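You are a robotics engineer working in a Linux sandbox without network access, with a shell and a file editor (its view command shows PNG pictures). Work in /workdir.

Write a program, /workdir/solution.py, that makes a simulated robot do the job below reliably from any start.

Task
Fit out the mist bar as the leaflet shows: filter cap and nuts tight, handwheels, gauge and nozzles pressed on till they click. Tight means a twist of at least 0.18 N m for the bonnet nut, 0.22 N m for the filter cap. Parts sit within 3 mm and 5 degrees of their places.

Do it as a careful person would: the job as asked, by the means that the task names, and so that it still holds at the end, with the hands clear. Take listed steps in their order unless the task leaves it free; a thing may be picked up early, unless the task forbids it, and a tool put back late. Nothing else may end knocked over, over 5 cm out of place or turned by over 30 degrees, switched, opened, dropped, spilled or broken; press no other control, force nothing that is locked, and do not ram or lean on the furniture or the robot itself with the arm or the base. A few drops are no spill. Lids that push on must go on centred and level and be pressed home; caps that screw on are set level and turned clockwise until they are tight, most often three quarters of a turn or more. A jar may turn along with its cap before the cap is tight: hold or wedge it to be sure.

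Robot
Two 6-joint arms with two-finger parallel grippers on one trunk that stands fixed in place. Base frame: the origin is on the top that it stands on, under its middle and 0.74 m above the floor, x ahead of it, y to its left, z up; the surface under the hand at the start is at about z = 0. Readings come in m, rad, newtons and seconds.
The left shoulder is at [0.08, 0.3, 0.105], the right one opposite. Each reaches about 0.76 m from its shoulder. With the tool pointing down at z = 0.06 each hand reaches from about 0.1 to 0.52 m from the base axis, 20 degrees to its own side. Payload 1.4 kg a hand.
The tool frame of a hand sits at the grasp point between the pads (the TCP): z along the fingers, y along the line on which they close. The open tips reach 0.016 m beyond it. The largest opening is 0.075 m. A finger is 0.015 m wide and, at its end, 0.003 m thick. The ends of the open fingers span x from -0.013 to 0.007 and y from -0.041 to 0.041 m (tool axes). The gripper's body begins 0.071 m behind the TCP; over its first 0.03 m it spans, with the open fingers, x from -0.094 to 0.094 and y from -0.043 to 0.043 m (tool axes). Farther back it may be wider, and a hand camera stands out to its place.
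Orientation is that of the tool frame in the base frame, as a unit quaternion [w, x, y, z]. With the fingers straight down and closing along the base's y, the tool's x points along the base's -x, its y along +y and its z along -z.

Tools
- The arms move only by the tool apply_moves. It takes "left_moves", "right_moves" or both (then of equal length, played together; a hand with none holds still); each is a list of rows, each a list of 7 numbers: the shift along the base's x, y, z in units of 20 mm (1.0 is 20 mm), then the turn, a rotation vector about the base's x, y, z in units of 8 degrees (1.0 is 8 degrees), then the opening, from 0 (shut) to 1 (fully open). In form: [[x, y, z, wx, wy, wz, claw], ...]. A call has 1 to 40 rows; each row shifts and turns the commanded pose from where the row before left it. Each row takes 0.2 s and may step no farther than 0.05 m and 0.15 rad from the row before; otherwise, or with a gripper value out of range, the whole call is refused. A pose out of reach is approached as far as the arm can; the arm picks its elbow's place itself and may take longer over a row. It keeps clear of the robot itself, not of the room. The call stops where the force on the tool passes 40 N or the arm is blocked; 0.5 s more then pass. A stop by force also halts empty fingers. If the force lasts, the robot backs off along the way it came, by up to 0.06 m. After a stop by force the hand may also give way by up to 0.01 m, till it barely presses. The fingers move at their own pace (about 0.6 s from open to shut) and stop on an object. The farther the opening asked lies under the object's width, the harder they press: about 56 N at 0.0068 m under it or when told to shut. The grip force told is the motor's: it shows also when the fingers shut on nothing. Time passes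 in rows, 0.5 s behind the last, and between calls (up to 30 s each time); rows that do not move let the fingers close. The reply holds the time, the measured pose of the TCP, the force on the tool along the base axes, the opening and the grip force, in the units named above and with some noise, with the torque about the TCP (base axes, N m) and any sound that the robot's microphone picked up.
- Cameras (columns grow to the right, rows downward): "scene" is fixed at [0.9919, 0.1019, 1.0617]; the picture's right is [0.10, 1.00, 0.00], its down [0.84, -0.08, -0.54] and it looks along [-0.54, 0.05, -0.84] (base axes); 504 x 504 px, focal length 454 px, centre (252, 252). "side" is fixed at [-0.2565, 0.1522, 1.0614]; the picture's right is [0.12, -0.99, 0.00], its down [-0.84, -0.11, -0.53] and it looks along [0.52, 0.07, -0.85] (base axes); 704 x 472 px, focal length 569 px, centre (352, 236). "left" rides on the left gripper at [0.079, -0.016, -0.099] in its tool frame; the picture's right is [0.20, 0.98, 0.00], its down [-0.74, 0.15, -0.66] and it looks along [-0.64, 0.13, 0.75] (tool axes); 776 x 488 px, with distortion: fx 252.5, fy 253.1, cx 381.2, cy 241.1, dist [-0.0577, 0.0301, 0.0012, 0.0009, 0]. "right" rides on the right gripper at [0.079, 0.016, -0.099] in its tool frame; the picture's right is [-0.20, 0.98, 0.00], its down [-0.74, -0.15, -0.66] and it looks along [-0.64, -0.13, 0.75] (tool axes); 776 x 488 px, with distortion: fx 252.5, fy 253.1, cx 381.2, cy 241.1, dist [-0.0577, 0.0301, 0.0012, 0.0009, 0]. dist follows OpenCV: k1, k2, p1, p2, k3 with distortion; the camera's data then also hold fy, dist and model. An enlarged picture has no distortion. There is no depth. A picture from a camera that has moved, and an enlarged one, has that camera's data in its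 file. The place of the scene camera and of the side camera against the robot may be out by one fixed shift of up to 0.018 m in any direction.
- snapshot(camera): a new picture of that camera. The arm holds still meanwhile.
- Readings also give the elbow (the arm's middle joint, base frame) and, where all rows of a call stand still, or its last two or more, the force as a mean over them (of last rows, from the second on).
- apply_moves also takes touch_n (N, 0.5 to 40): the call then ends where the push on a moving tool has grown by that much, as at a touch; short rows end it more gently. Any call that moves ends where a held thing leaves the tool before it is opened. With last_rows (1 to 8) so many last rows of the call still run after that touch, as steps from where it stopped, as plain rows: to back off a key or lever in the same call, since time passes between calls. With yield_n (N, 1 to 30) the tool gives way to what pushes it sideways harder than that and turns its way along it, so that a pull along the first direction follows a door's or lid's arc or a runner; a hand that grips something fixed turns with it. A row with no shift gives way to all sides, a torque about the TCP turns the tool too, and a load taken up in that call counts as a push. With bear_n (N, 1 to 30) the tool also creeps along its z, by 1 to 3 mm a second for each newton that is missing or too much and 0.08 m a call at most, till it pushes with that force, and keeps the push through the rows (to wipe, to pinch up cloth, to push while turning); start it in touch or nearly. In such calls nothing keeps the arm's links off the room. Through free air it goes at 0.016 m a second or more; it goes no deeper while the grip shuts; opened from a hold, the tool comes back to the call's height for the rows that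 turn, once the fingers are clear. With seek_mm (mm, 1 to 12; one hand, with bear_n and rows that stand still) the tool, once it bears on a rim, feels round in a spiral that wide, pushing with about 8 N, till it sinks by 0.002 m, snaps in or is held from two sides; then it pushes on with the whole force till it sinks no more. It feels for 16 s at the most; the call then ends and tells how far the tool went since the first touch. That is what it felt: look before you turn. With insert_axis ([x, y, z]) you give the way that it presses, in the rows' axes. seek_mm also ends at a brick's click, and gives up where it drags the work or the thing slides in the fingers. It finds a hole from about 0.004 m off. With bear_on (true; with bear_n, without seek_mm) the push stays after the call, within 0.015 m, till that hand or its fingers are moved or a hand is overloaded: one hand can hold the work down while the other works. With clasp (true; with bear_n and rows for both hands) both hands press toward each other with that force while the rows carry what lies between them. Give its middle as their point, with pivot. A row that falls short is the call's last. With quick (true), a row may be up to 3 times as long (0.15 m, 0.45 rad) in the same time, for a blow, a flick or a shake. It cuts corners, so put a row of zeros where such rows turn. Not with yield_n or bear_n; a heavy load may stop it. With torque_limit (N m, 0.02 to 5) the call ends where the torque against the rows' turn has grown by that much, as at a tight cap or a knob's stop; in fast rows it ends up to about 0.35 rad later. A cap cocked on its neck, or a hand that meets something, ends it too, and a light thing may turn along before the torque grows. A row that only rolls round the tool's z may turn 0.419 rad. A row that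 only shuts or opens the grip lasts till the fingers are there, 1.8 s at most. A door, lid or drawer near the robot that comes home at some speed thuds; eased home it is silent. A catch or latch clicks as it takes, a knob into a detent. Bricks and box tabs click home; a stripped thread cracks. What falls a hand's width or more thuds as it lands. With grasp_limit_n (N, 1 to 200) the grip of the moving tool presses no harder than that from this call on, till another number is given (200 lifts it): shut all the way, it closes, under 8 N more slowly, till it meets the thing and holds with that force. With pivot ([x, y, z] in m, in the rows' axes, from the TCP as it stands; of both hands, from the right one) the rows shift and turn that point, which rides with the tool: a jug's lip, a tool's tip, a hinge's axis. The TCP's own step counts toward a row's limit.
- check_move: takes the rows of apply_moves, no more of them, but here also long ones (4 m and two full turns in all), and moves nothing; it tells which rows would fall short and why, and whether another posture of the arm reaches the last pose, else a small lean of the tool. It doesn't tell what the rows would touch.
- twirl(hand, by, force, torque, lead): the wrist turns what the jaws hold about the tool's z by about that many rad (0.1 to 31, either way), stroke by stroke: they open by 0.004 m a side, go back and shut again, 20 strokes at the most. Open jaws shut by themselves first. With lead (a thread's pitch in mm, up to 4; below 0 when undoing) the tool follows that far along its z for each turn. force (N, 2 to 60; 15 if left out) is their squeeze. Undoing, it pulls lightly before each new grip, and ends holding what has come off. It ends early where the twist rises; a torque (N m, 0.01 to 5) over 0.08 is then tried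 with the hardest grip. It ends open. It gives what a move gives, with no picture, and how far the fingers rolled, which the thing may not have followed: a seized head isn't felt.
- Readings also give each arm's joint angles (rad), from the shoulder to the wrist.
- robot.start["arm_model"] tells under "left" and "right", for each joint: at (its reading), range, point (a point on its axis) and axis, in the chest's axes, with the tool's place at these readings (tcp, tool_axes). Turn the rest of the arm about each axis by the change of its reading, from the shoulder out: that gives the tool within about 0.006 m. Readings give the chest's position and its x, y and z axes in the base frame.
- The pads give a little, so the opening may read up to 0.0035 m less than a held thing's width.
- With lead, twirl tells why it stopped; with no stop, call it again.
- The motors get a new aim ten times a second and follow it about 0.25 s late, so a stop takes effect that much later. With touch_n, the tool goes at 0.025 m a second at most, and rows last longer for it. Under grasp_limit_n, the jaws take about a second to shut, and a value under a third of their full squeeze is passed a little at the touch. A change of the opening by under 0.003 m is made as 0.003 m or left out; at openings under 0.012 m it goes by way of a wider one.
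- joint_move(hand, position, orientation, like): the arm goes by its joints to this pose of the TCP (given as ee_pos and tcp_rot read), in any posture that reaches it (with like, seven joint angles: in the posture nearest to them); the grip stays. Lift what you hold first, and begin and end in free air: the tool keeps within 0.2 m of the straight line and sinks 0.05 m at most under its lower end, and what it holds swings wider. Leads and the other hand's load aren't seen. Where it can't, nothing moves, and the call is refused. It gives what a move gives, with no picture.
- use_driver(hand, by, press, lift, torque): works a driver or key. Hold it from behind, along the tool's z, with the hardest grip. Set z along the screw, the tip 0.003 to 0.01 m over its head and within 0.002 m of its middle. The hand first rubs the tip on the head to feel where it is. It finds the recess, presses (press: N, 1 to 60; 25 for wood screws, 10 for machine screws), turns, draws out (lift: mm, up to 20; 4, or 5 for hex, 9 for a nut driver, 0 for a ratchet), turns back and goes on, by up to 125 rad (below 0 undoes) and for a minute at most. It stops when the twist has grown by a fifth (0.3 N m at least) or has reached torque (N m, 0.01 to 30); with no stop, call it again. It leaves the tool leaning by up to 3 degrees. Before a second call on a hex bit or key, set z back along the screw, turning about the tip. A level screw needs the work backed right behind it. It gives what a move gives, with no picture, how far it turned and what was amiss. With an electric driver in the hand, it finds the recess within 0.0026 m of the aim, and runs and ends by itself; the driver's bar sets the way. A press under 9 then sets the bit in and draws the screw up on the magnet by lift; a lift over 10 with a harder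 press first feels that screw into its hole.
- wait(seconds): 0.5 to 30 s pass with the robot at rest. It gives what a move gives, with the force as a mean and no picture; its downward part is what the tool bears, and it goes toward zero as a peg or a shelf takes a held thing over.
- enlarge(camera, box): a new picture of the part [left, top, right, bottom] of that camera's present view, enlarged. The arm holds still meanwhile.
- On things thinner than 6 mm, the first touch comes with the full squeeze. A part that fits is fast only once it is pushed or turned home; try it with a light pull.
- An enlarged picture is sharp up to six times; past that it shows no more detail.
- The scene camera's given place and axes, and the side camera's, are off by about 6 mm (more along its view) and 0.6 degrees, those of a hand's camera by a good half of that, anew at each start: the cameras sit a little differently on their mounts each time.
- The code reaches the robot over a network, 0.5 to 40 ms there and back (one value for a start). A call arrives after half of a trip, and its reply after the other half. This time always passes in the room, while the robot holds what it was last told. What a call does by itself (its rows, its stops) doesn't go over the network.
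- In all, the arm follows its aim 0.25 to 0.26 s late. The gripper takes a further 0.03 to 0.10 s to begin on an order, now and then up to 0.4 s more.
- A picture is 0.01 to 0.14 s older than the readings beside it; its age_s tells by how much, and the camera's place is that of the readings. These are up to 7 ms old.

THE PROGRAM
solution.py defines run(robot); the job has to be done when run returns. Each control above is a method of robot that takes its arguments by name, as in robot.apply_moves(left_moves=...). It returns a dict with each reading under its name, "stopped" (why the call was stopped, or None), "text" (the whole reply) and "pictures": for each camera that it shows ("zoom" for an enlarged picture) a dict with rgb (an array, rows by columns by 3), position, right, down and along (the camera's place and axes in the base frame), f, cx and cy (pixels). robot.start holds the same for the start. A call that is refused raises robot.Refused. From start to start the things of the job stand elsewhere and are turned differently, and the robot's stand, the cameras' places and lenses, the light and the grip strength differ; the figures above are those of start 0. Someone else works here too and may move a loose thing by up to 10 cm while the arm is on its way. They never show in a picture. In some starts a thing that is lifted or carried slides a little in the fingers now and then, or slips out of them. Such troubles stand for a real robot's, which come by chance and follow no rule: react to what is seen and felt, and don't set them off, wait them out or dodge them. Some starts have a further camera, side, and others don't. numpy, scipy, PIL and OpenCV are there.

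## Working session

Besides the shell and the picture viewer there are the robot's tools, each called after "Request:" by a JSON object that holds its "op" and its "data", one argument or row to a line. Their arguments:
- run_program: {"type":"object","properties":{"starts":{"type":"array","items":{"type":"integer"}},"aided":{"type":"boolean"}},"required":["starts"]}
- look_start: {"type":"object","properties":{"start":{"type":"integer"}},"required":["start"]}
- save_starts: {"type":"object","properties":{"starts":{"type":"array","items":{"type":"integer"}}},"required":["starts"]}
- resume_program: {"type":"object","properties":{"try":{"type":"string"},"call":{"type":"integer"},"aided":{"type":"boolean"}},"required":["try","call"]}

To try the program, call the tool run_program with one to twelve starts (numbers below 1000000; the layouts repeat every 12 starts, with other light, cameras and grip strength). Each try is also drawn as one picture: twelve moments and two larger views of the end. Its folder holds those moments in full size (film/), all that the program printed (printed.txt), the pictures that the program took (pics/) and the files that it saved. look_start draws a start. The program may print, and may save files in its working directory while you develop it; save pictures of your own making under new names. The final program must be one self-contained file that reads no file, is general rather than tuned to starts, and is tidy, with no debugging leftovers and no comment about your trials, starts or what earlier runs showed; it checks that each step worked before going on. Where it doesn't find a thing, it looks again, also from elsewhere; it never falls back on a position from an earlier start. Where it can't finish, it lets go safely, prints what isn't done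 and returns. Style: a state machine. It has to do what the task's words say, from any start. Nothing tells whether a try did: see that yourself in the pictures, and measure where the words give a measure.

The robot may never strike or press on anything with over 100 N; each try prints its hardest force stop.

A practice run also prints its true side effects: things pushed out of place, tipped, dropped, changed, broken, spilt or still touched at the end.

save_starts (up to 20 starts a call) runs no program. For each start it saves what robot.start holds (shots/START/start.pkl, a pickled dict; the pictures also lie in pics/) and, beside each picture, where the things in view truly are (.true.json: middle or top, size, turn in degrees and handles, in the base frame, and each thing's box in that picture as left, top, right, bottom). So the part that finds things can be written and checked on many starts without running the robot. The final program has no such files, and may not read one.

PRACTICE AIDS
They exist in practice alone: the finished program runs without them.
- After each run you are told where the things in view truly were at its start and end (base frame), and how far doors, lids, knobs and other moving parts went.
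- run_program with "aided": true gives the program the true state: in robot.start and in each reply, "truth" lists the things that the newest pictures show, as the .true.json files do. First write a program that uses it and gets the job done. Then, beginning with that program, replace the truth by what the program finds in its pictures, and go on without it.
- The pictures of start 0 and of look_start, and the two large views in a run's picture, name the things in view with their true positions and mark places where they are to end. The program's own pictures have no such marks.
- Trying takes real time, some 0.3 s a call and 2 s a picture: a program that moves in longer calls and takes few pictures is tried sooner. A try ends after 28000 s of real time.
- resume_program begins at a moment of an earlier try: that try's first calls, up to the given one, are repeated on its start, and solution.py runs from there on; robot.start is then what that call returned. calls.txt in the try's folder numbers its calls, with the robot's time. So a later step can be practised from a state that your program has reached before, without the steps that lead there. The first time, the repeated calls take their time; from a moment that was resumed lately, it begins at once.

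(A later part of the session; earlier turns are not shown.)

```bash
cd /workdir
cat src/j_grasp.py src/k_survey.py
```

```text
# ---------------------------------------------------------------- grasps

PAD = np.array([(6.5, 15.5), (-6.5, 15.5), (-29.6, -12.6), (6.5, -12.6)]) * MM
CORNER, TIP = np.array([6.5, 0, 15.5]) * MM, np.array([0, 0, 15.5]) * MM
SPINS = np.arange(36) * 10 * DEG
RISE = 0.035
RING_WALL, RING_MIDDLE, RING_OPENING = 4.6 * MM, 25.4 * MM, 8 * MM


class Grasps:
    """The ways to hold a kind: its pose in the tool, the width and the point at which it is pinched, the tool's
    tilt against its axis, and a cost."""

    def __init__(self, kind):
        found = self.by_wall() if kind is RING else self.by_side(kind)
        self.in_tool, self.width, self.pinch, self.tilt, self.cost = map(np.array, zip(*found))

    @staticmethod
    def by_wall():
        """The ring keeps round when its wall is pinched between the corners of the pads."""
        for tilt, side in itertools.product(np.r_[0:30:10, 30:76:3] * DEG, (1, -1)):
            rot = rot_y(math.pi + tilt)
            centre = CORNER + [0, side * RING_MIDDLE, 0] - rot @ [max(0.012 * (tilt - 45 * DEG), -6.5 * MM), 0, 0.5 * MM]
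            yield frame(rot, centre), RING_WALL, (0, -side * RING_MIDDLE, 3 * MM), tilt, min((tilt / DEG - 45) ** 2 / 100, 6)

    @staticmethod
    def by_side(kind):
        """Grasps across a round stretch; they cost more as the touch gets shorter."""
        own, edges = obstacles_of(Body(kind.solids, np.eye(4))), np.roll(PAD, -1, 0) - PAD
        for radius, low, high in kind.holds:
            wider = [drum for drum in own if drum.half[0] > radius + 1.5 * MM]
            heights = np.linspace(low + 2 * MM, high, 3 + int((high - low) / 0.012))
            for tilt, height, depth in itertools.product(np.arange(-180, 180, 7.5) * DEG, heights, (0.008, 0.011, 0.0125)):
                in_tool = frame(rot_y(math.pi + tilt), (0, 0, depth)) @ frame(None, (0, 0, -height))
                lines = carry(in_tool, [[(x, 0, z) for z in np.arange(low + 0.25 * MM, high, 0.5 * MM)] for x in (-2 * MM, 0, 2 * MM)])
                inward = (lines[..., None, 2] - PAD[:, 1]) * edges[:, 0] - (lines[..., None, 0] - PAD[:, 0]) * edges[:, 1]
                touch = (inward > 0).all(-1).sum(1).min() * 0.5 * MM
                hand = placed(inverse(in_tool), hand_balls("left", 2 * radius))
                if touch >= min(7 * MM, 0.7 * (high - low)) and clearance(hand, wider) > 2 * MM < clearance(hand[2 * len(FINGER_BALLS):], own):
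                    yield in_tool, 2 * radius, height * UP, tilt, 3 * (1 - min(touch / min(0.018, high - low), 1)) + 0.4 * (depth > 0.01) + 1.5 * (depth > 0.012)

    def only(self, in_tool):
        """The one grasp that the hand has on a part."""
        twin = copy.copy(self)
        twin.in_tool, twin.pinch, twin.tilt = in_tool[None], np.zeros((1, 3)), np.arccos(-in_tool[2:3, 2].clip(-1, 1))
        return twin

    def tools(self, skew):
        """The tool's pose against the part for each grasp and spin. With a skew the fingers come at a slant, and
        turn the part into line as they close."""
        pinch = frames(np.eye(3), self.pinch)
        slants = frames(turns(0, np.where(self.pinch[:, 1] > 0, -skew, skew)), np.zeros(3))
        return frames(turns(2, SPINS), np.zeros(3)) @ (pinch @ slants @ np.linalg.inv(self.in_tool @ pinch))[:, None]


grasps_of = functools.cache(Grasps)


def shortfall(value, least, enough):
    """A cost of 0 for a value that is enough, rising to 1 at the least, and endless below that."""
    return np.where(value < least, np.inf, (np.maximum(enough - value, 0) / (enough - least)) ** 2)


def levelled(pose):
    """The same pose of a turned part, spun so that its y is level."""
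    across = np.cross(UP, pose[:3, 2]) if abs(pose[2, 2]) < 0.95 else np.cross(pose[:3, 2], [1, 0, 0])
    return frame(np.c_[np.cross(unit(across), pose[:3, 2]), unit(across), pose[:3, 2]], pose[:3, 3])


def tool_costs(room, tools, opening, rise, wanted=True, touching=False, closing=0.0):
    """What it costs to bring the hand straight down to each of some poses: endless where it can't be done.
    Where the fingertips are meant to touch, only the rest of the hand has to be clear. A fingertip may stand
    on the table if it lifts off as the fingers close by so much."""
    costs, hand = np.full(tools.shape[:-2], np.inf), hand_balls(room.side, opening)
    index = np.nonzero((tools[..., 2, 2] < -0.1) & wanted)
    (low, inside), (high, above) = (room.arm.solve(room.arm.raised(tools[index], by)) for by in (0, rise))
    cost = 3 * shortfall(np.minimum(inside, above + 0.01), 0.03, 0.15)
    for tool, weight in room.arm.failures:
        cost += weight * np.exp(-np.linalg.norm((tools[index] - tool)[:, :3] * [1, 1, 1, 15], axis=(1, 2)) ** 2 / 0.3)
    live = np.flatnonzero(np.isfinite(cost))
    tips = hand[:, 2] > -0.008
    heights = tools[index][live, 2, :3] @ hand[:, :3].T + tools[index][live, 2, 3:] - hand[:, 3]
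    lowest = heights[:, tips].min(1) + touching
    cost[live] += 3 * (lowest < 0) + 1.5 * shortfall(lowest + np.abs(tools[index][live, 2, 1]) * np.broadcast_to(closing, costs.shape)[index][live] / 2, 0, 3 * MM)
    cost[live] += 2 * shortfall(heights[:, ~tips].min(1), 2.5 * MM, 8 * MM)
    for joints in (low, high):
        live = np.flatnonzero(np.isfinite(cost))
        if len(live) and not touching:
            cost[live] += 4 * shortfall(clearance(placed(tool_pose(room.side, joints[live]), hand[tips]), room.things, 6 * MM), 0.5 * MM, 6 * MM)
        live = np.flatnonzero(np.isfinite(cost))
        if len(live):
            cost[live] += 4 * shortfall(clearance(arm_balls(room.side, joints[live], hand[~tips]), room.things, 0.012), 2.5 * MM, 0.012)
    live = np.flatnonzero(np.isfinite(cost))
    if len(live):
        cost[live] += 4 * shortfall(room.from_robot(low[live], hand[::3]), 0, 0.03)
    costs[index] = cost
    return costs


class Station:
    """A pose of a part at which an arm takes it or lets it go, and the cost of each grasp and spin there."""

    def __init__(self, room, kind, pose, spare, rise=RISE, wanted=None, skew=0.0):
        self.arm, self.grasps, self.pose, self.skew = room.arm, grasps_of(kind), levelled(pose), skew
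        if room.arm.held:
            self.grasps = self.grasps.only(room.arm.held.in_tool)
        self.opening, self.rise = ring_opening(skew) if kind is RING else min(2 * kind.radius + spare, OPEN), rise
        self.tools = self.pose @ self.grasps.tools(skew)
        self.closing = (self.opening - self.grasps.width[:len(self.tools), None]) * (abs(pose[2, 2]) < 0.7 and not room.arm.held)
        self.costs = self.costs_at(room, kind, self.pose, self.tools, self.closing, True if wanted is None else wanted[:, None])
        self.costs += 6 * self.tools[..., 2, 1] ** 2

    def costs_at(self, room, kind, pose, tools, closing, wanted=True):
        if self.skew and kind is not RING:
            room = copy.copy(room)
            room.things = room.things + obstacles_of(Body(kind.solids, pose))
        return tool_costs(room, tools, self.opening, self.rise, wanted, kind is RING, closing)

    @property
    def best(self):
        return self.costs.min(1)

    def tool(self, grasp):
        return self.tools[grasp, np.argmin(self.costs[grasp])]

    def allows(self, scene, thing, tool, grasp):
        """Tells whether the hand still has room, or nearly, to come down to a pose by a thing."""
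        tools = frames(np.eye(3), np.outer([0, 1, 2], MM * UP)) @ tool
        return np.isfinite(self.costs_at(Room(scene, self.arm, [thing]), thing.kind, thing.pose, tools, self.closing[grasp, 0])).any()


def ring_opening(skew):
    """The opening round the ring's wall. At a slant it is such that the lower finger stands on the rack."""
    return 2 * (0.011 - 2.5 * MM * math.cos(skew)) / math.sin(skew) - 6 * MM if skew else RING_OPENING


def sight_costs(room, tools, seat):
    """What it costs that the hand's camera sees the post of a seat from low down, past the held part or past other things."""
    post = carry(room.scene.bar @ seat.pose, (min(seat.entry, 0.06) - 5 * MM - seat.home) * UP)
    way = (tools @ room.arm.camera_in_tool())[..., :3, 3] - post
    out = np.linalg.norm(way[..., :2], axis=-1)
    points = post + way[..., None, :] * np.minimum(np.arange(0.036, 0.12, 0.008) / out[..., None], 1)[..., None]
    hidden = 0.5 - clearance(np.concatenate([points, np.zeros(points.shape[:-1] + (1,))], -1), room.things, 6 * MM) / 0.012
    slope = np.interp(np.arctan2(way[..., 2], out) / DEG, (20, 45, 66, 78), (4, 0, 0, 8))
    return 4 * np.clip(hidden, 0, 1) + slope * (seat.kind is not RING)


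def seat_station(room, seat, wanted=None):
    """The station at a seat. There the tool should stand steeply, see well, and for a thread have room to turn clockwise."""
    lowest = seat.entry + 2 * MM if seat.kind is RING else seat.home
    pose = shifted(room.scene.bar @ seat.pose, (lowest - seat.home) * UP)
    station = Station(room, seat.kind, pose, 0.012 if seat.fixing == "screw" else 0.008, seat.over - lowest + 0.012, wanted)
    station.costs += 2.5 * station.grasps.tilt[:, None] ** 2
    if seat.fixing == "screw":
        ahead = np.cumprod([np.roll(station.costs < 9, step, 1) for step in range(13)], 0)
        station.costs = station.costs + 5 * shortfall((ahead.sum(0) - 1) * SPINS[1], 25 * DEG, 120 * DEG)
    live = np.isfinite(station.costs)
    if live.any() and seat.fixing == "press":
        joints = room.arm.solve(station.tools[live])[0]
        strained = joints + torques_for(room.side, joints, pushing(pose[:3, 3], 24)) / STIFFNESS
        station.costs[live] += 30 * np.maximum(0.03 - room.arm.inside(strained), 0)
        station.costs += 24 * np.maximum(np.abs(station.grasps.tilt[:, None]) - 45 * DEG, 0)
    if live.any():
        station.costs[live] += sight_costs(room, frame(None, (seat.entry + 5 * MM - lowest) * UP) @ station.tools[live], seat)
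    return station


class Move:
    """A part, and the grasp with which one arm takes it from one station to another (a seat, or a place on the table)."""

    def __init__(self, thing, pick, put, seat=None):
        self.thing, self.arm, self.pick, self.put, self.seat = thing, pick.arm, pick, put, seat
        costs = pick.best + put.best + pick.grasps.cost
        self.grasp, self.parallax = np.argmin(costs), np.zeros(3)
        self.cost = costs[self.grasp] + 3 * (thing.sightings == 0)


def pick_station(scene, arm, thing):
    """The station at which a part lies. The fingers open less widely where they are short of room, and come at a
    slant where the arm can't reach otherwise."""
    room, kind = Room(scene, arm, [thing]), thing.kind
    options = [Station(room, kind, thing.pose, 0.013)]
    if (options[0].best < 1).mean() < 0.2 and kind is not RING:
        options.append(Station(room, kind, thing.pose, 0.006))
        options[-1].costs += 2
    if min(option.best.min() for option in options) > 7 and 0.45 < norm(thing.middle - shoulder(arm.side)) < 0.82:
        skews = (45,) if kind is RING else (12, -12, 24, -24) + (36, -36, 48, -48, 60, -60) * int(kind.height > 3 * kind.radius)
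        for skew in skews:
            options.append(Station(room, kind, thing.pose, 0.01 + abs(skew) * 0.7 * MM, skew=skew * DEG))
            options[-1].costs += 3 + abs(skew) / (24 if thing.lying else 12)
    return min(options, key=lambda station: -np.exp(-station.best / 2).sum())


def free_places(scene, thing, rests, chance, count):
    """Poses in which a part could be laid on a clear, well seen bit of the table, the handiest first."""
    cells = carry(scene.bar, CELLS[scene.unseen < 0.3]) * [1, 1, 0]
    room = Room(scene, scene.arms[0], [thing])
    space = clearance(np.c_[cells + [0, 0, 0.015], np.zeros(len(cells))][:, None], room.things + room.robot + room.foot, 0.1) - thing.kind.reach
    out = np.array([np.linalg.norm(cells[:, :2] - shoulder(side)[:2], axis=1) for side in SIDES])
    handy = (space > 0.02) & (np.abs(out - 0.39).min(0) < 0.13) & (out.min(0) > 0.2) & (cells[:, 0] > 0.12)
    costs = 3 * shortfall(space, 0, 0.06) + 3 * np.linalg.norm(cells - thing.middle, axis=1) + chance.uniform(0, 1.5, len(cells))
    for index in itertools.islice(itertools.cycle(np.flatnonzero(handy)[np.argsort(costs[handy])][:count]), count):
        rest = rests[chance.integers(len(rests))]
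        yield frame(rot_z(chance.uniform(-math.pi, math.pi)), cells[index]) @ frame(None, -carry(rest, thing.kind.middle) * [1, 1, 0]) @ rest, costs[index] / 2


def handy_rests(thing):
    """The ways in which a part is laid down on its way: upright, or on its side if it is long or has to be turned over."""
    kind = thing.kind
    return [rest for rest in kind.rests if rest[2, 2] > 0.9 or rest[2, 2] > -0.5 and (thing.pose[2, 2] < -0.5 or kind.height > 5 * kind.radius)]


def picks_of(scene, things):
    """The things and the stations at which they can be taken, the easiest first."""
    picks = [(thing, pick_station(scene, arm, thing)) for thing in things for arm in scene.arms]
    return sorted(((thing, pick) for thing, pick in picks if np.isfinite(pick.best).any()), key=lambda pair: pair[1].best.min())


def relays(scene, thing, pick, puts, chance, later):
    """Moves to places on the table, each with the cost of going on from there, in a later scene, to one of some stations."""
    for pose, cost in free_places(scene, thing, handy_rests(thing), chance, 48):
        move = Move(thing, pick, Station(Room(scene, pick.arm, [thing]), thing.kind, pose, 0.012, wanted=np.isfinite(pick.best)))
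        if np.isfinite(move.cost):
            laid = Thing(thing.kind, pose, 1)
            onward = [Move(laid, Station(Room(later, put.arm, [thing]), thing.kind, pose, 0.013, wanted=np.isfinite(put.best)), put) for put in puts]
            move.cost += cost + 3 + min([next_move.cost for next_move in onward] + [30])
            yield move


def cheapest(moves, enough=11):
    """The first of some moves that is cheap enough, or else the cheapest that can be made."""
    best = None
    for move in moves:
        best = move if move.cost < (best.cost if best else np.inf) else best
        if move.cost < enough:
            break
    return best


def plan_move(scene, seat, chance):
    """The best move that brings a part to a seat, or to a place from which that can be done."""
    on_it = [thing for thing in scene.all_of(seat.kind) if norm((thing.middle - (scene.bar @ seat.pose)[:3, 3])[:2]) < 0.03]
    puts = [seat_station(Room(scene, arm, on_it), seat) for arm in scene.arms]
    puts = [put for put in puts if np.isfinite(put.best).any()]
    picks = picks_of(scene, on_it or scene.all_of(seat.kind)) if puts else []
    direct = [Move(thing, pick, put, seat) for thing, pick in picks for put in puts if put.arm is pick.arm and not pick.skew]
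    return cheapest(itertools.chain(sorted(direct, key=lambda move: move.cost),
                                    *(relays(scene, thing, pick, puts, chance, scene) for thing, pick in picks[:2])))


def effort(scene, thing):
    """What the easiest grasp on a thing costs."""
    return min(((pick.best + pick.grasps.cost).min() for _, pick in picks_of(scene, [thing])), default=np.inf)


def plan_rescue(scene, thing, chance):
    """A move that takes a part out from where the parts on the bar would later hem it in, or None if there is no need."""
    step = next(index for index, seats in enumerate(STEPS) if any(seat.kind is thing.kind for seat in seats))
    later, own = copy.copy(scene), [seat for seat in STEPS[step] if seat.kind is thing.kind]
    later.fitted = [Thing(seat.kind, seat.pose) for seats in STEPS[:step + 1] for seat in seats if seat is not own[0]]
    later.loose = [other for other in scene.loose if other.kind in FIXTURES]
    then = effort(later, thing)
    if then < 12 or then <= effort(scene, thing) + 3:
        return None
    puts = [seat_station(Room(later, arm), own[0]) for arm in scene.arms]
    return cheapest(move for _, pick in picks_of(scene, [thing]) for move in relays(scene, thing, pick, puts, chance, later))


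# ---------------------------------------------------------------- looking round

MARKS = np.array([(x, y, 40) for x, y in VALVES_AT + [FILTER_AT, GAUGE_AT] + [at for at, _ in NOZZLES_AT]]) * MM


class Survey:
    """Looks round: finds the bar, calibrates the arms on it and finds the loose things."""

    def __init__(self, scene):
        self.scene, self.chance = scene, np.random.default_rng(1)

    def find_bar(self):
        scene = self.scene
        for swing in (0, 0.5, -0.5, 1.0, -1.0):
            for arm in scene.arms:
                arm.follow((PARKED + [swing, 0, 0, 0, 0, 0], FAST), rest=3)
            if scene.spot_bar([scene.look(arm) for arm in scene.arms]):
                return True
        return False

    def bar_outlooks(self, room, count, near):
        """Postures that show the bar, from near or from wherever, and differ from one another as much as can be."""
        marks, joints = carry(self.scene.bar, MARKS), room.outlooks(self.chance, 2500)
        views = [room.camera_view(q) for q in joints]
        worth = np.array([(past_fingers(view, marks) * sight_of(view, marks) ** (1 if near else 0.15)).sum() for view in views])
        joints = joints[np.argsort(-worth)[:max(count, min((8 if near else 60) * count, (worth > 0.6 * worth.max()).sum()))]]
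        chosen = [joints[0]]
        while len(chosen) < min(count, len(joints)):
            apart = np.linalg.norm((joints[:, None] - chosen) * [1, 1, 1, 1.5, 1.5, 0.7], axis=-1).min(1)
            chosen.append(joints[np.argmax(apart)])
        ordered = [chosen.pop(0)]
        while chosen:
            ordered.append(chosen.pop(np.argmin([norm(q - ordered[-1]) for q in chosen])))
        return ordered

    def look_at_bar(self, arm):
        """A picture of the bar, enlarged if that is far."""
        return self.scene.look(arm, carry(self.scene.bar, MARKS), 0.06)

    def calibrate(self):
        """Learns each arm's errors from its fingers and from views of the bar."""
        scene, finger_views, bar_views = self.scene, [], []
        arms = sorted(scene.arms, key=lambda arm: norm(shoulder(arm.side) - scene.bar[:3, 3]))
        for arm in arms:
            for joints in self.bar_outlooks(Room(scene, arm), 7, arm is arms[0]):
                if Room(scene, arm).travel(joints, rest=4):
                    bar_views.append(self.look_at_bar(arm))
                    if sum(view.arm is arm for view in finger_views) < 3:
                        finger_views.append(scene.look(arm, carry(arm.pose, [(0, -0.04, 0.01), (0, 0.04, 0.01), (0, 0, -0.04)])))
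                        scene.see_fingers(finger_views[-1])
                    scene.see_bar(bar_views[-1])
            Room(scene, arm).travel(PARKED)
        scene.calibration.loosen()
        for view in finger_views:
            scene.see_fingers(view)
        sound = [view.arm for view in bar_views if scene.see_bar(view)]
        note('bar views', [arm.side[0] for arm in sound], 'of', len(bar_views))  #D
        for groups in ((FIXTURES,), (FIXTURES, PARTS)):
            for view in bar_views:
                scene.see_bar(view)
                scene.notice(view, groups)
        return sound.count(arms[0]) >= 3

    def complete(self):
        """Tells whether all things are known, with those that are fitted."""
        scene = self.scene
        known = [thing.kind for thing in scene.loose if thing.sightings] + [thing.kind for thing in scene.fitted]
        return all(known.count(kind) >= kind.count for kind in FIXTURES + PARTS)

    def wanted(self):
        """The places of the table, and how much each is still worth a look."""
        cells = carry(self.scene.bar, CELLS)
        out = np.min([np.linalg.norm(cells - shoulder(side), axis=1) for side in SIDES], 0)
        return cells, self.scene.unseen * (out < 0.86)

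    def glance(self, arm):
        """Takes in what a hand sees from where it is: the whole picture, then enlarged what that shows poorly."""
        scene = self.scene
        first = wide = scene.look(arm)
        marks = carry(scene.bar, MARKS)
        if past_fingers(wide, marks).mean() > 0.5 and norm(marks.mean(0) - wide.pose[:3, 3]) > 0.45:
            first = self.look_at_bar(arm)
        scene.see_bar(first)
        wide.pose, wide.waver = first.pose, first.waver
        scene.notice(wide)
        cells, _ = self.wanted()
        pixels = wide.project(cells)[0] / [wide.width, wide.height]
        for _ in range(3):
            worth = self.wanted()[1] * wide.open_cells * (sight_of(wide, cells, 2.6) - sight_of(wide, cells))
            index = np.flatnonzero(worth > 0.02)
            gains = (np.abs(pixels[index, None] - pixels[index]).max(-1) < 0.16) @ worth[index]
            if not len(index) or gains.max() < 10:
                break
            view = scene.look(arm, cells[index[np.argmax(gains)]], closest=2.6)
            view.pose, view.waver = first.pose, first.waver
            scene.notice(view)

    def look_further(self, places=None):
        """Looks at some places, or else at what hasn't been seen well. Tells whether there was a way to do so."""
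        scene, options = self.scene, []
        cells, worth = self.wanted() if places is None else (places, np.ones(len(places)))
        for arm in scene.arms:
            room = Room(scene, arm)
            for joints in room.outlooks(self.chance) if not arm.held else ():
                view = room.camera_view(joints)
                options.append(((past_fingers(view, cells) * sight_of(view, cells)) @ worth / (4 + np.abs(joints - arm.joints).max()), arm, joints))
        for _, arm, joints in sorted(options, key=lambda option: -option[0])[:12]:
            if Room(scene, arm).travel(joints, rest=3):
                self.glance(arm)
                for place in () if places is None else places:
                    view = scene.look(arm, place, 0.1)
                    scene.see_bar(view)
                    scene.notice(view)
                return True
        return False
```

```bash
cd /workdir; head -c 29000 src/l_job.py
```

```text
# ---------------------------------------------------------------- the job

SQUEEZE = {SCREEN: 25, RING: 25}
FIRMEST = {"lay": 12, "screw": 4, "press": 32}
PITCH, STROKE, FREE_TURN, TIGHT = 2 * MM, 30 * DEG, 990 * DEG, 0.38


class Job:
    """The state machine. Each state does one thing, checks it, and returns the state to go on with."""

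    def __init__(self, robot):
        self.robot, self.scene = robot, Scene(robot)
        self.survey, self.chance = Survey(self.scene), np.random.default_rng(2)
        self.todo, self.undone, self.tries = [list(step) for step in STEPS], [], collections.Counter()
        self.move, self.seat, self.tool, self.unchecked = None, None, None, []
        self.slip, self.placed, self.felt = np.eye(4), False, False
        self.level, self.turned, self.ahead, self.sweep, self.twists = 0.0, 0.0, 0.0, 0.0, []

    def run(self):
        state = self.look_round
        while state:
            try:
                state = state()
            except self.robot.Refused:
                state = self.choose if self.may("refusal", 4) else self.finish if state != self.finish else None

    def may(self, what, most, within=None):
        """Counts a try at something for the present seat, or within one move, and tells whether it is still allowed."""
        self.tries[within or self.seat, what] += 1
        return self.tries[within or self.seat, what] <= most

    # ------------------------------------------------------------ what to do next

    def look_round(self):
        if not (self.survey.find_bar() and self.survey.calibrate()):
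            return self.look_round if self.may("survey", 1) else self.finish
        for count in range(12):
            if count >= 4 and self.survey.complete():
                break
            self.survey.look_further()
        note('known', count, [(k.name, len(self.scene.all_of(k))) for k in FIXTURES + PARTS if len(self.scene.all_of(k)) != k.count])  #D
        self.scene.floor, self.unchecked = 0, [thing for thing in self.scene.loose if thing.kind in PARTS]
        return self.choose

    def choose(self):
        scene = self.scene
        if any(arm.held for arm in scene.arms):
            return self.set_aside
        if self.unchecked:
            return self.rescue
        self.todo = [step for step in self.todo if step]
        if not self.todo:
            return self.finish
        self.seat = max(self.todo[0], key=lambda seat: min(norm((scene.bar @ seat.pose)[:3, 3] - shoulder(side)) for side in SIDES))
        self.move = plan_move(scene, self.seat, self.chance)
        if self.move is None:
            note('no move for', self.seat.kind.name, [t.middle * 1e3 for t in scene.all_of(self.seat.kind)])  #D
            return self.search
        m = self.move  #D
        note('MOVE', m.thing.kind.name, m.thing.middle * 1e3, m.arm.side, 'tilt', m.pick.grasps.tilt[m.grasp] / DEG, 'h', m.pick.grasps.pinch[m.grasp] * 1e3, 'skew', m.pick.skew / DEG, 'cost', m.cost, 'seat' if m.seat else 'table', (m.seat or m.put).pose[:3, 3] * 1e3)  #D
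        return self.approach if self.may("move", 12) else self.give_up

    def rescue(self):
        """Before anything is fitted, moves a part away from where it would later be hemmed in."""
        thing = self.unchecked[-1]
        self.move = plan_rescue(self.scene, thing, self.chance) if thing in self.scene.loose and self.may("rescue", 6, thing) else None
        if self.move:
            m = self.move  #D
            note('MOVE', m.thing.kind.name, m.thing.middle * 1e3, m.arm.side, 'tilt', m.pick.grasps.tilt[m.grasp] / DEG, 'skew', m.pick.skew / DEG, 'cost', m.cost, 'RESCUE', m.put.pose[:3, 3] * 1e3)  #D
            return self.approach
        self.unchecked.pop()
        return self.choose

    def search(self):
        """Looks for a part that is missing, or more closely at those for which there is no grasp."""
        scene, kind = self.scene, self.seat.kind
        if not self.may("search", 16):
            return self.give_up
        count, known = self.tries[self.seat, "search"], scene.all_of(kind)
        if count > 3:
            scene.astray.add(kind)
        if count % 6 == 0:
            scene.unseen = np.maximum(scene.unseen, 0.6)
        self.survey.look_further(np.array([known[count // 2 % len(known)].middle]) if known and count % 2 else None)
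        return self.choose

    def give_up(self):
        """Leaves out the present seat, and what would have to go on top of it."""
        left = [seat for step in self.todo for seat in step if norm(seat.pose[:2, 3] - self.seat.pose[:2, 3]) < MM]
        note('GIVE UP', [seat.kind.name for seat in left])  #D
        self.undone += left
        self.todo = [[seat for seat in step if seat not in left] for step in self.todo]
        return self.choose

    def finish(self):
        if self.move and self.move.arm.held:
            self.leave()
        for arm in self.scene.arms:
            self.park(arm)
        left = self.undone + [seat for step in self.todo for seat in step]
        print("Not done: " + ", ".join(seat.kind.name for seat in left) if left else "All parts are fitted.")

    def park(self, arm):
        return np.abs(arm.joints - PARKED).max() < 0.15 or Room(self.scene, arm).travel(PARKED)

    def hover(self, arm, tool):
        """Takes the tool to a pose by a free way."""
        joints, inside = arm.solve(tool)
        return inside > 0 and Room(self.scene, arm).travel(joints, rest=3)

    # ------------------------------------------------------------ picking up

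    def approach(self):
        move = self.move
        self.tool = move.pick.tool(move.grasp)
        self.park(self.scene.other(move.arm))
        move.arm.anchor()
        move.arm.opening = move.pick.opening
        if self.hover(move.arm, move.arm.raised(self.tool, RISE)):
            return self.aim
        move.arm.failures.append((self.tool, 8))
        return self.choose

    def aim(self):
        """Measures the part and its neighbours from above it, and checks that the grasp is still a good one."""
        scene, move = self.scene, self.move
        arm, thing, planned = move.arm, move.thing, move.pick.tool(move.grasp)
        for count in range(3):
            view = scene.look(arm, thing.middle, 0.075)
            found = scene.find_again(view, thing)
            shot(view, 'pick', [thing])  #D
            if not found:
                arm.failures.append((planned, 1))
                return self.look_back
            if count == 0:
                scene.notice(view, sure=thing)
            wanted = levelled(thing.pose) @ inverse(move.pick.pose) @ planned
            note('seen', (wanted - planned)[:3, 3] * 1e3, 'blur', thing.blur * 1e3, 'arm off', step_between(arm.raised(wanted, RISE), arm.pose) * 1e3)  #D
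            if norm(step_between(planned, wanted) * [1, 1, 1, 0.1, 0.1, 0.1]) > 0.012 or not move.pick.allows(scene, thing, wanted, move.grasp):
                return self.choose
            self.tool = arm.unswung(wanted, (0, 0, 0.009))
            if self.tool is not wanted:
                break
            arm.go(arm.raised(wanted, RISE), rest=3)
        if not Room(scene, arm).permits(arm.line_to(self.tool)):
            arm.failures.append((self.tool, 12))
            return self.choose
        return self.reach_ring if thing.kind is RING else self.reach

    def look_back(self):
        """Looks round for a part that isn't where it was."""
        scene, arm, thing = self.scene, self.move.arm, self.move.thing
        note('NOT THERE')  #D
        thing.blur, thing.sightings, thing.absences = 0.01, 0, thing.absences + 1
        scene.notice(scene.look(arm))
        if thing in scene.loose and thing.absences > 2:
            scene.loose.remove(thing)
        scene.miss(thing.middle)
        self.survey.look_further(np.array([thing.middle]))
        return self.choose

    def reach(self):
        """Brings the open fingers down round the part."""
        arm, above = self.move.arm, self.move.arm.raised(self.tool, 0.8 * RISE)
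        arm.follow((arm.line_to(above), 0.012), (arm.line_to(self.tool, above), 0.008))
        note('down', step_between(self.tool, arm.pose) * 1e3)  #D
        if arm.pose[2, 3] - self.tool[2, 3] > 1.5 * MM:
            arm.dip(np.zeros(3), arm.pose[2, 3] - self.tool[2, 3])
            note('down', step_between(self.tool, arm.pose) * 1e3)  #D
        return self.grasp if arm.pose[2, 3] - self.tool[2, 3] < 3.5 * MM else self.missed

    def reach_ring(self):
        """Brings one fingertip down inside the ring and one outside it, till they stand on what it lies on."""
        scene, move = self.scene, self.move
        arm, ring = move.arm, move.thing
        for aside in np.array([0.6, -0.4, 1.6]) * MM:
            arm.go(arm.raised(self.tool, 0.019 if move.pick.skew else 0.0095), 0.01, rest=3)
            before = ring.middle
            scene.find_again(scene.look(arm, ring.middle, 0.045), ring)
            self.tool = shifted(self.tool, ring.middle - before)
            out = unit((carry(self.tool, CORNER) - ring.middle) * [1, 1, 0])
            ground = carry(self.tool, CORNER) + aside * out
            arm.nudge(CORNER, ground + 4.5 * MM * UP, 0.4 * MM)
            arm.dip(CORNER, carry(arm.pose, CORNER)[2] - ground[2] + 3 * MM)
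            note('ring tip', (carry(arm.pose, CORNER) - ground) @ np.c_[out, np.cross(UP, out), UP] * 1e3)  #D
            shot(scene.look(arm, ring.middle, 0.045), 'tip', [ring])  #D
            if carry(arm.pose, CORNER)[2] < ground[2] + 3.3 * MM:
                return self.grasp
        return self.missed

    def grasp(self):
        """Shuts the fingers, lifts the part and checks that it has come along."""
        scene, move = self.scene, self.move
        arm, thing, grasps, tool = move.arm, move.thing, move.pick.grasps, move.arm.pose
        arm.grip(0, grasp_limit_n=SQUEEZE.get(thing.kind, 55))
        width = grasps.width[move.grasp]
        note('gap', arm.gap * 1e3, 'width', width * 1e3, 'force', arm.reply[arm.side + '_grasp_force'], step_between(tool, arm.pose) * 1e3)  #D
        if not -min(4 * MM, 0.4 * width) < arm.gap + 1.2 * MM - width < min(4 * MM, 0.4 * width) + 0.025 * abs(move.pick.skew):
            return self.missed
        planned, pinch = grasps.in_tool[move.grasp], grasps.pinch[move.grasp] * UP
        seen = planned if move.pick.skew else inverse(tool) @ levelled(thing.pose)
        place = carry(seen, pinch) * [1, 0, 1] + carry(planned, pinch) * [0, 1, 0]
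        thing.in_tool = frame(turn_onto(planned[:3, 2], unit(seen[:3, 2] * [1, 0, 1])) @ planned[:3, :3], place) @ frame(None, -pinch)
        thing.planned, thing.width, arm.held = planned, min(arm.gap, width), thing
        scene.loose.remove(thing)
        arm.go(arm.raised(arm.pose, RISE), 0.012, free=False)
        self.slip = np.eye(4)
        if self.sight() or self.holds():
            return self.bring
        arm.held = None
        scene.loose.append(thing)
        return self.missed

    def holds(self):
        arm = self.move.arm
        return arm.gap > min(0.6 * arm.held.width, 6 * MM)

    def missed(self):
        move = self.move
        note('MISSED')  #D
        move.arm.failures.append((self.tool, 3))
        move.arm.grip(move.pick.opening)
        move.arm.go(move.arm.raised(move.arm.pose, max((self.tool - move.arm.pose)[2, 3] + RISE, 0)), 0.012, free=False)
        found = self.scene.find_again(self.scene.look(move.arm, move.thing.middle, 0.075), move.thing)
        if not found:
            self.scene.astray.add(move.thing.kind)
        return self.choose if found else self.look_back

    def lost(self):
        """Looks for a part that has left the fingers."""
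        scene, arm, thing = self.scene, self.move.arm, self.move.thing
        note('LOST', arm.gap * 1e3)  #D
        places = np.array([thing.middle, arm.pose[:3, 3]]) * [1, 1, 0]
        arm.held = None
        arm.follow(free=False, rest=0)
        scene.astray.add(thing.kind)
        for place in np.linspace(*places, 4):
            scene.miss(place, 0.16)
        self.survey.look_further(places[1:])
        self.survey.look_further()
        return self.choose

    # ------------------------------------------------------------ carrying

    def goal(self):
        """The pose in which the held part is to end, as the arm's own readings have it."""
        move = self.move
        return shifted(self.slip @ self.scene.bar @ move.seat.pose, move.parallax) if move.seat else move.put.pose

    def foot(self):
        """Where the held part's foot is against its goal, and how its axis leans."""
        part = inverse(self.goal()) @ self.move.arm.pose @ self.move.thing.in_tool
        return np.r_[part[:3, 3], part[:2, 2]]

    def tool_for(self, height, like=None):
        """The pose of the tool, near another, that holds the part in line over its goal with its foot so much higher."""
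        goal, in_tool = shifted(self.goal(), height * UP), self.move.thing.in_tool
        part = (self.move.arm.pose if like is None else like) @ in_tool
        return frame(turn_onto(part[:3, 2], goal[:3, 2]) @ part[:3, :3], goal[:3, 3]) @ inverse(in_tool)

    def sight(self, seat=None):
        """Measures the held part, and the post of a seat, in one picture. Tells whether the part is there."""
        scene, move = self.scene, self.move
        points = carry(move.arm.pose @ move.thing.in_tool, move.thing.kind.skin.points)
        if seat:
            points = np.r_[points, [carry(self.goal(), (min(seat.entry - 0.035, 0.03) - seat.home) * UP)]]
        view = scene.look(move.arm, points, 0.014, slip=self.slip)
        seen = self.holds() and scene.see_held(view, max(abs(move.pick.skew) / 2, (15 if move.thing.kind is RING else 2) * DEG))
        if seat and scene.see_seat(view, seat):
            self.slip, self.placed = view.slip, True
        note('sight', self.foot() * 1e3 if seat else '', truth_of(self))  #D
        return seen

    def slid(self):
        """Tells whether the part sits so differently in the fingers that the way to put it has to be chosen anew."""
        thing = self.move.thing
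        return norm(carry(thing.in_tool, thing.kind.middle) - carry(thing.planned, thing.kind.middle)) > 4 * MM or (
            angle_between(thing.in_tool[:3, 2], thing.planned[:3, 2]) > 6 * DEG)

    def bring(self):
        """Carries the part to above its goal."""
        scene, move = self.scene, self.move
        arm, seat = move.arm, move.seat
        if self.slid():
            return self.rethink
        self.slip, self.placed, move.parallax = np.eye(4), False, np.zeros(3)
        lift = (move.put.pose - self.goal())[2, 3] + move.put.rise - 3 * MM
        there = self.hover(arm, self.tool_for(lift, move.put.tool(move.grasp)))
        if not self.holds():
            return self.lost
        if not there:
            return self.baulk
        if not seat:
            return self.put_down
        view = scene.look(arm)
        fit = scene.see_bar(view)
        self.slip = view.slip
        note('bar', fit and round(fit.match, 2), fit and round(fit.points), 'slip', (self.goal() - scene.bar @ seat.pose)[:3, 3] * 1e3)  #D
        return self.align

    def baulk(self):
        """Counts it against the way in which the hand stands at the goal that the part couldn't be put there."""
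        note('BAULK')  #D
        self.move.arm.failures.append((self.move.put.tool(self.move.grasp), 5))
        return self.rethink

    def rethink(self):
        """Chooses anew how the hand is to stand at the goal, for the part as it now sits in the fingers."""
        move = self.move
        arm, seat, thing, room = move.arm, move.seat, move.thing, Room(self.scene, move.arm)
        bearable = move.put.best[move.grasp] + 8
        if seat and norm(self.foot()[:2]) < 0.03 and self.foot()[2] < seat.over - seat.home + 8 * MM:
            arm.go(shifted(arm.pose, (seat.over - seat.home + 0.012 - self.foot()[2]) * UP), 0.01, free=False)
        move.put = seat_station(room, seat) if seat else Station(room, thing.kind, move.put.pose, 0.01)
        move.grasp, thing.planned = 0, thing.in_tool
        note('rethink: cost', move.put.best[0], bearable)  #D
        return self.bring if move.put.best[0] < bearable and self.may("rethink", 4, move) else self.set_aside

    def set_aside(self):
        """Chooses a place on the table for a held part that can't go to its goal."""
        scene, move = self.scene, self.move
        arm, thing = move.arm, move.thing
        note('SET ASIDE')  #D
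        as_held = frame((arm.pose @ thing.in_tool)[:3, :3])
        as_held[2, 3] = MM - carry(as_held, thing.kind.skin.points)[:, 2].min()
        thing.pose = arm.pose @ thing.in_tool
        for rests in (thing.kind.rests, [as_held]) * self.may("set aside", 3, move):
            stations = [Station(Room(scene, arm), thing.kind, pose, 0.01) for pose, _ in free_places(scene, thing, rests, self.chance, 30)]
            if any(np.isfinite(station.best[0]) for station in stations):
                move.put = min(stations, key=lambda station: station.best[0])
                move.seat, move.grasp, thing.planned = None, 0, thing.in_tool
                self.tries[move, "rethink"] = 2
                return self.bring
        return self.leave

    def leave(self):
        """Lowers a part for which there is no good place down to whatever is under it, and lets it go."""
        arm, thing = self.move.arm, self.move.thing
        note('LEAVE')  #D
        room, path = Room(self.scene, arm), arm.line_to(shifted(arm.pose, -arm.pose[2, 3] * UP))
        free = np.minimum(np.minimum(*room.clear(path, room.tool_balls())), arm.inside(path)) > 0
        arm.follow((np.r_[[arm.joints], path[np.cumprod(free) > 0]], SLOW), free=False)
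        thing.pose, self.slip = arm.pose @ thing.in_tool, np.eye(4)
        self.let_go()
        return self.loosen

    def put_down(self):
        """Sets the part on the table."""
        scene, move = self.scene, self.move
        arm, thing = move.arm, move.thing
        self.sight()
        if not self.holds():
            return self.lost
        if self.slid():
            return self.rethink
        arm.go(self.tool_for(5 * MM), 0.006, rest=3)
        arm.dip(thing.in_tool[:3, 3], (arm.pose @ thing.in_tool - self.goal())[2, 3] + 3 * MM)
        thing.pose = shifted(levelled(move.put.pose), (arm.pose @ thing.in_tool - self.goal())[:3, 3] * [1, 1, 0])
        thing.blur, thing.level = 3 * MM, thing.middle[2]
        scene.loose.append(thing)
        self.let_go()
        if scene.find_again(scene.look(arm, thing.middle, 0.075), thing):
            return self.choose
        scene.astray.add(thing.kind)
        return self.look_back

    def let_go(self):
        arm = self.move.arm
        arm.follow(free=False, rest=0)
        arm.grip(self.move.put.opening)
        arm.held = None
        arm.go(shifted(arm.pose, self.move.put.rise * UP), 0.012, free=False)

    # ------------------------------------------------------------ fitting

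    def align(self):
        """Brings the part's foot over the mouth of its seat."""
        move = self.move
        arm, seat, mouth = move.arm, move.seat, move.seat.entry - move.seat.home
        for _ in range(6):
            seen = self.sight(seat)
            if not self.holds():
                return self.lost
            if self.slid():
                return self.rethink
            if not seen and not self.may("part unseen", 2, move):
                return self.baulk
            foot = self.foot()
            off, lean, height = norm(foot[:2]), norm(foot[3:]), foot[2] - mouth
            if seen and off < 3.5 * MM and lean < 2 * DEG and 2 * MM < height < 9 * MM:
                break
            level = mouth + 5 * MM if off < 3.5 * MM or seat.over == seat.entry else max(foot[2], mouth + 5 * MM)
            arm.go(arm.unswung(self.tool_for(level), move.thing.in_tool[:3, 3]), 0.008, rest=3)
        else:
            if not self.may("out of line", 1, move) or off > 6 * MM:
                return self.baulk
        if not self.placed and self.may("seat unseen", 4):
            return self.baulk
        return self.lay_ring if seat.kind is RING else self.enter

    def enter(self):
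        """Aims the foot finely and lowers it into the mouth."""
        move = self.move
        arm, seat, foot = move.arm, move.seat, move.thing.in_tool[:3, 3]
        mouth, misses = seat.entry - seat.home, self.tries[move, "miss"]
        aside = 1.5 * MM * (misses > 1) * rot_z(2.4 * misses)[0]
        arm.nudge(foot, carry(self.goal(), (mouth - MM) * UP + aside), 0.5 * MM)
        note('nudged', self.foot() * 1e3)  #D
        arm.dip(foot, self.foot()[2] - mouth + 5.5 * MM)
        note('dipped', self.foot() * 1e3, 'depth', (mouth - self.foot()[2]) * 1e3)  #D
        if self.foot()[2] > mouth - 2.6 * MM:
            arm.go(shifted(arm.pose, -2.5 * MM * UP), 0.004, free=False, push=pushing(carry(arm.pose, foot), 4))
            note('pushed', self.foot() * 1e3, 'depth', (mouth - self.foot()[2]) * 1e3)  #D
        return self.push_home if self.foot()[2] < mouth - 2.6 * MM and norm(self.foot()[:2]) < 5 * MM else self.back_off

    def back_off(self):
        """Lifts a part that has missed the mouth. As its foot stood on the rim, what it seemed to be higher or lower
        than that tells by how much the camera misjudges its distance."""
        move = self.move
        arm, seat, mouth = move.arm, move.seat, move.seat.entry - move.seat.home
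        if self.sight(seat) and abs(self.foot()[2] - mouth) < 4.5 * MM:
            line = unit(carry(arm.pose, move.thing.in_tool[:3, 3]) - (arm.pose @ arm.camera_in_tool())[:3, 3])
            move.parallax += line * (self.foot()[2] - mouth + 0.5 * MM) / min(line[2], -0.6)
            note('parallax', move.parallax * 1e3, self.foot() * 1e3)  #D
        arm.go(shifted(arm.pose, (mouth + 7 * MM - self.foot()[2]) * UP), 0.006, free=False)
        return self.align if self.may("miss", 4, move) else self.baulk

    def lay_ring(self):
        """Hooks the ring's far side over the neck, draws it into the middle and lets it slide down."""
        move = self.move
        arm, seat, ring = move.arm, move.seat, move.thing
        mouth, centre = seat.entry - seat.home, ring.in_tool[:3, 3]
        far = unit((carry(arm.pose, centre) - carry(arm.pose, CORNER)) * [1, 1, 0])
        level = self.tool_for(mouth + 7 * MM)
        pivot = carry(level, CORNER)
        arm.go(frame(rot_vec(np.cross(UP, far) * 4 * DEG), pivot + far * MM) @ shifted(level, -pivot), 0.008, rest=3)
        arm.nudge(centre, carry(self.goal(), mouth * UP) + far * MM, 0.4 * MM)
        note('ring over', self.foot() * 1e3, 'far', far @ self.goal()[:3, :3], truth_of(self))  #D
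        arm.dip(CORNER, carry(arm.pose, CORNER)[2] - self.goal()[2, 3] - mouth)
        note('ring down', self.foot() * 1e3, 'tip', (carry(arm.pose, CORNER)[2] - self.goal()[2, 3] - mouth) * 1e3)  #D
        self.sight(seat)  #D
        arm.nudge(centre, carry(self.goal(), self.foot()[2] * UP), 0.4 * MM)
        self.sight(seat)  #D
        self.let_go()
        ring.pose, self.felt = self.scene.bar @ seat.pose, False
        return self.inspect

    def push_home(self):
        """Takes the part down its seat, and pushes harder while it sticks."""
        arm, seat, force = self.move.arm, self.move.seat, 0
        self.slip = shifted(self.slip, self.goal()[:3, :2] @ self.foot()[:2])
        arm.heard = ""
        for _ in range(30):
            height = self.foot()[2]
            step = 3 * MM if force else np.clip(height - 2 * MM, 4 * MM, 0.012)
            played = arm.go(self.tool_for(height - step), 0.005, free=False, push=pushing(self.goal()[:3, 3], force))
            note('F', force, self.foot() * 1e3, arm.exerted()[:3], arm.heard)  #D
            force += 4 * (height - self.foot()[2] < 0.4 * step)
            astray = not played or self.foot()[2] < -0.01 or norm(self.foot()[:2]) > 7 * MM
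            if "snap" in arm.heard or astray or force > FIRMEST[seat.fixing]:
                break
        self.felt = "snap" in arm.heard or seat.fixing != "press" and not astray and self.foot()[2] < (2 if seat.fixing == "lay" else 10) * MM
        if not self.felt:
            arm.follow(free=False)
            if self.sight(seat) and (norm(self.foot()[:2]) > 4 * MM or self.foot()[2] > seat.entry - seat.home - 2 * MM):
                return self.back_off
        return self.start_thread if seat.fixing == "screw" else self.release

    def start_thread(self):
        """Finds how far the hand can turn about the seat's axis."""
        self.level, self.turned, self.twists = self.foot()[2], 0.0, []
        room, axis = Room(self.scene, self.move.arm), frame(None, self.goal()[:3, 3])
        tools = axis @ frames(turns(2, np.outer([-1, 1], SPINS[1:23])), np.zeros(3)) @ inverse(axis) @ self.tool_for(0)
        self.ahead, behind = SPINS[np.cumprod(tool_costs(room, tools, self.move.put.opening, self.level) < 9, 1).sum(1)]
        self.sweep = max(self.ahead + behind, 20 * DEG)
        note('thread', self.level * 1e3, 'ahead', self.ahead / DEG, 'sweep', self.sweep / DEG)  #D
        return self.screw

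    def turn(self, angle, pace, **options):
        """Turns the tool clockwise about the seat's axis, at the height that the thread gives. Returns how far it went."""
        arm, axis, before = self.move.arm, frame(None, self.goal()[:3, 3]), self.move.arm.pose
        tool = self.tool_for(max(self.level - PITCH * self.turned / (2 * math.pi), 0))
        angles = np.linspace(0, -angle, 2 + int(abs(angle) / (2 * DEG)))
        arm.follow((solve_joints(arm.side, axis @ frames(turns(2, angles), np.zeros(3)) @ inverse(axis) @ tool)[0], pace), **options)
        went = angle - wrap(angle + step_between(before, arm.pose)[5])
        self.ahead -= went
        return went

    def twist(self, angle):
        """Turns the gripped part, and returns by how much the twist then exceeds that of the free thread."""
        arm = self.move.arm
        went = self.turn(angle, 0.04, free=False, push=pushing(self.goal()[:3, 3], 3))
        self.turned += went
        self.twists.append(arm.wrench[5])
        note('twist', angle / DEG, 'went', went / DEG, 'sum', self.turned / DEG, self.foot() * 1e3, 'read', arm.wrench[5], arm.heard, truth_of(self))  #D
        return arm.wrench[5] - (np.median(self.twists[:-1]) if len(self.twists) > 3 else 0.05)

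    def wind_back(self, angle):
        """Takes a new grip on the part, further back."""
        arm = self.move.arm
        arm.follow(free=False, rest=0)
        arm.grip(self.move.put.opening)
        self.turn(-min(angle, max(self.sweep - self.ahead, 0)), FAST)
        arm.grip(0, grasp_limit_n=55)

    def screw(self):
        """One short stroke, clockwise."""
        if self.ahead < 15 * DEG:
            self.wind_back(self.sweep)
        if not self.holds() or self.turned > 12 * math.pi or not self.may("stroke", 400):
            self.felt = False
            return self.release
        return self.tighten if self.twist(min(self.ahead, STROKE / 2 if self.turned > FREE_TURN else STROKE)) > 0.2 else self.screw

    def tighten(self):
        """Turns on with a fresh grip, in small steps, till the part is surely tight."""
        self.wind_back(max(45 * DEG - self.ahead, 0))
        self.felt = self.holds() and any(self.twist(step * DEG) > TIGHT for step in (8, 9, 11, 14))
        return self.release if self.felt else self.screw

    def release(self):
        move = self.move
        move.thing.pose = shifted(self.scene.bar @ move.seat.pose, max(self.foot()[2], 0) * UP * (not self.felt))
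        self.let_go()
        return self.inspect

    def inspect(self):
        """Looks whether the part sits at its home."""
        scene, move = self.scene, self.move
        seat, thing = move.seat, move.thing
        view = scene.look(move.arm, carry(self.goal(), [(0, 0, thing.kind.height), (0, 0, 0.02 - seat.home)]), 0.03, slip=self.slip)
        scene.loose.append(thing)
        if scene.see_seat(view, seat):
            self.slip = view.slip
        scene.loose.remove(thing)
        seen = scene.see_fitted(view, thing)
        part = inverse(scene.bar @ seat.pose) @ thing.pose
        note('INSPECT', thing.kind.name, 'felt', self.felt, 'seen', seen, part[:3, 3] * 1e3, part[:2, 2] / DEG, truth_of(self))  #D
        in_line = norm(part[:2, 3]) < 4 * MM and norm(part[:2, 2]) < 9 * DEG
        if seat.kind is RING:
            return self.accept if seen and in_line and part[2, 3] < 0.012 else self.loosen
        self.felt |= seat.fixing == "lay" and seen and part[2, 3] < 1.5 * MM
        doubted = seen and (part[2, 3] > 3 * MM or not in_line) and seat.fixing != "press" and self.may("doubt", 2)
        return self.accept if self.felt and not doubted else self.retake if in_line else self.loosen

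    def accept(self):
        seat, thing = self.move.seat, self.move.thing
        note('FITTED', thing.kind.na
```

```bash
cd /workdir; tail -c +29001 src/l_job.py
```

```text
me)  #D
        thing.pose = seat.pose
        self.scene.fitted.append(thing)
        self.todo[0].remove(seat)
        return self.choose

    def retake(self):
        """Takes hold again of a part that stands on its seat but isn't home."""
        move = self.move
        arm, thing = move.arm, move.thing
        if not self.may("retake", 4):
            self.scene.loose.append(thing)
            return self.give_up
        thing.in_tool = thing.planned
        arm.go(self.tool_for(max(thing.pose[2, 3] - move.seat.home, 0)), 0.008, rest=3)
        arm.grip(0, grasp_limit_n=SQUEEZE.get(thing.kind, 55))
        arm.held = thing
        return self.push_home if self.holds() else self.lost

    def loosen(self):
        """Counts a part that has missed its seat among the loose things again."""
        scene, thing = self.scene, self.move.thing
        note('LOOSEN')  #D
        thing.level = thing.middle[2]
        scene.loose.append(thing)
        scene.astray.add(thing.kind)
        return self.choose if scene.find_again(scene.look(self.move.arm, thing.middle, 0.075, slip=self.slip), thing) else self.look_back


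def run(robot):
    Job(robot).run()
```

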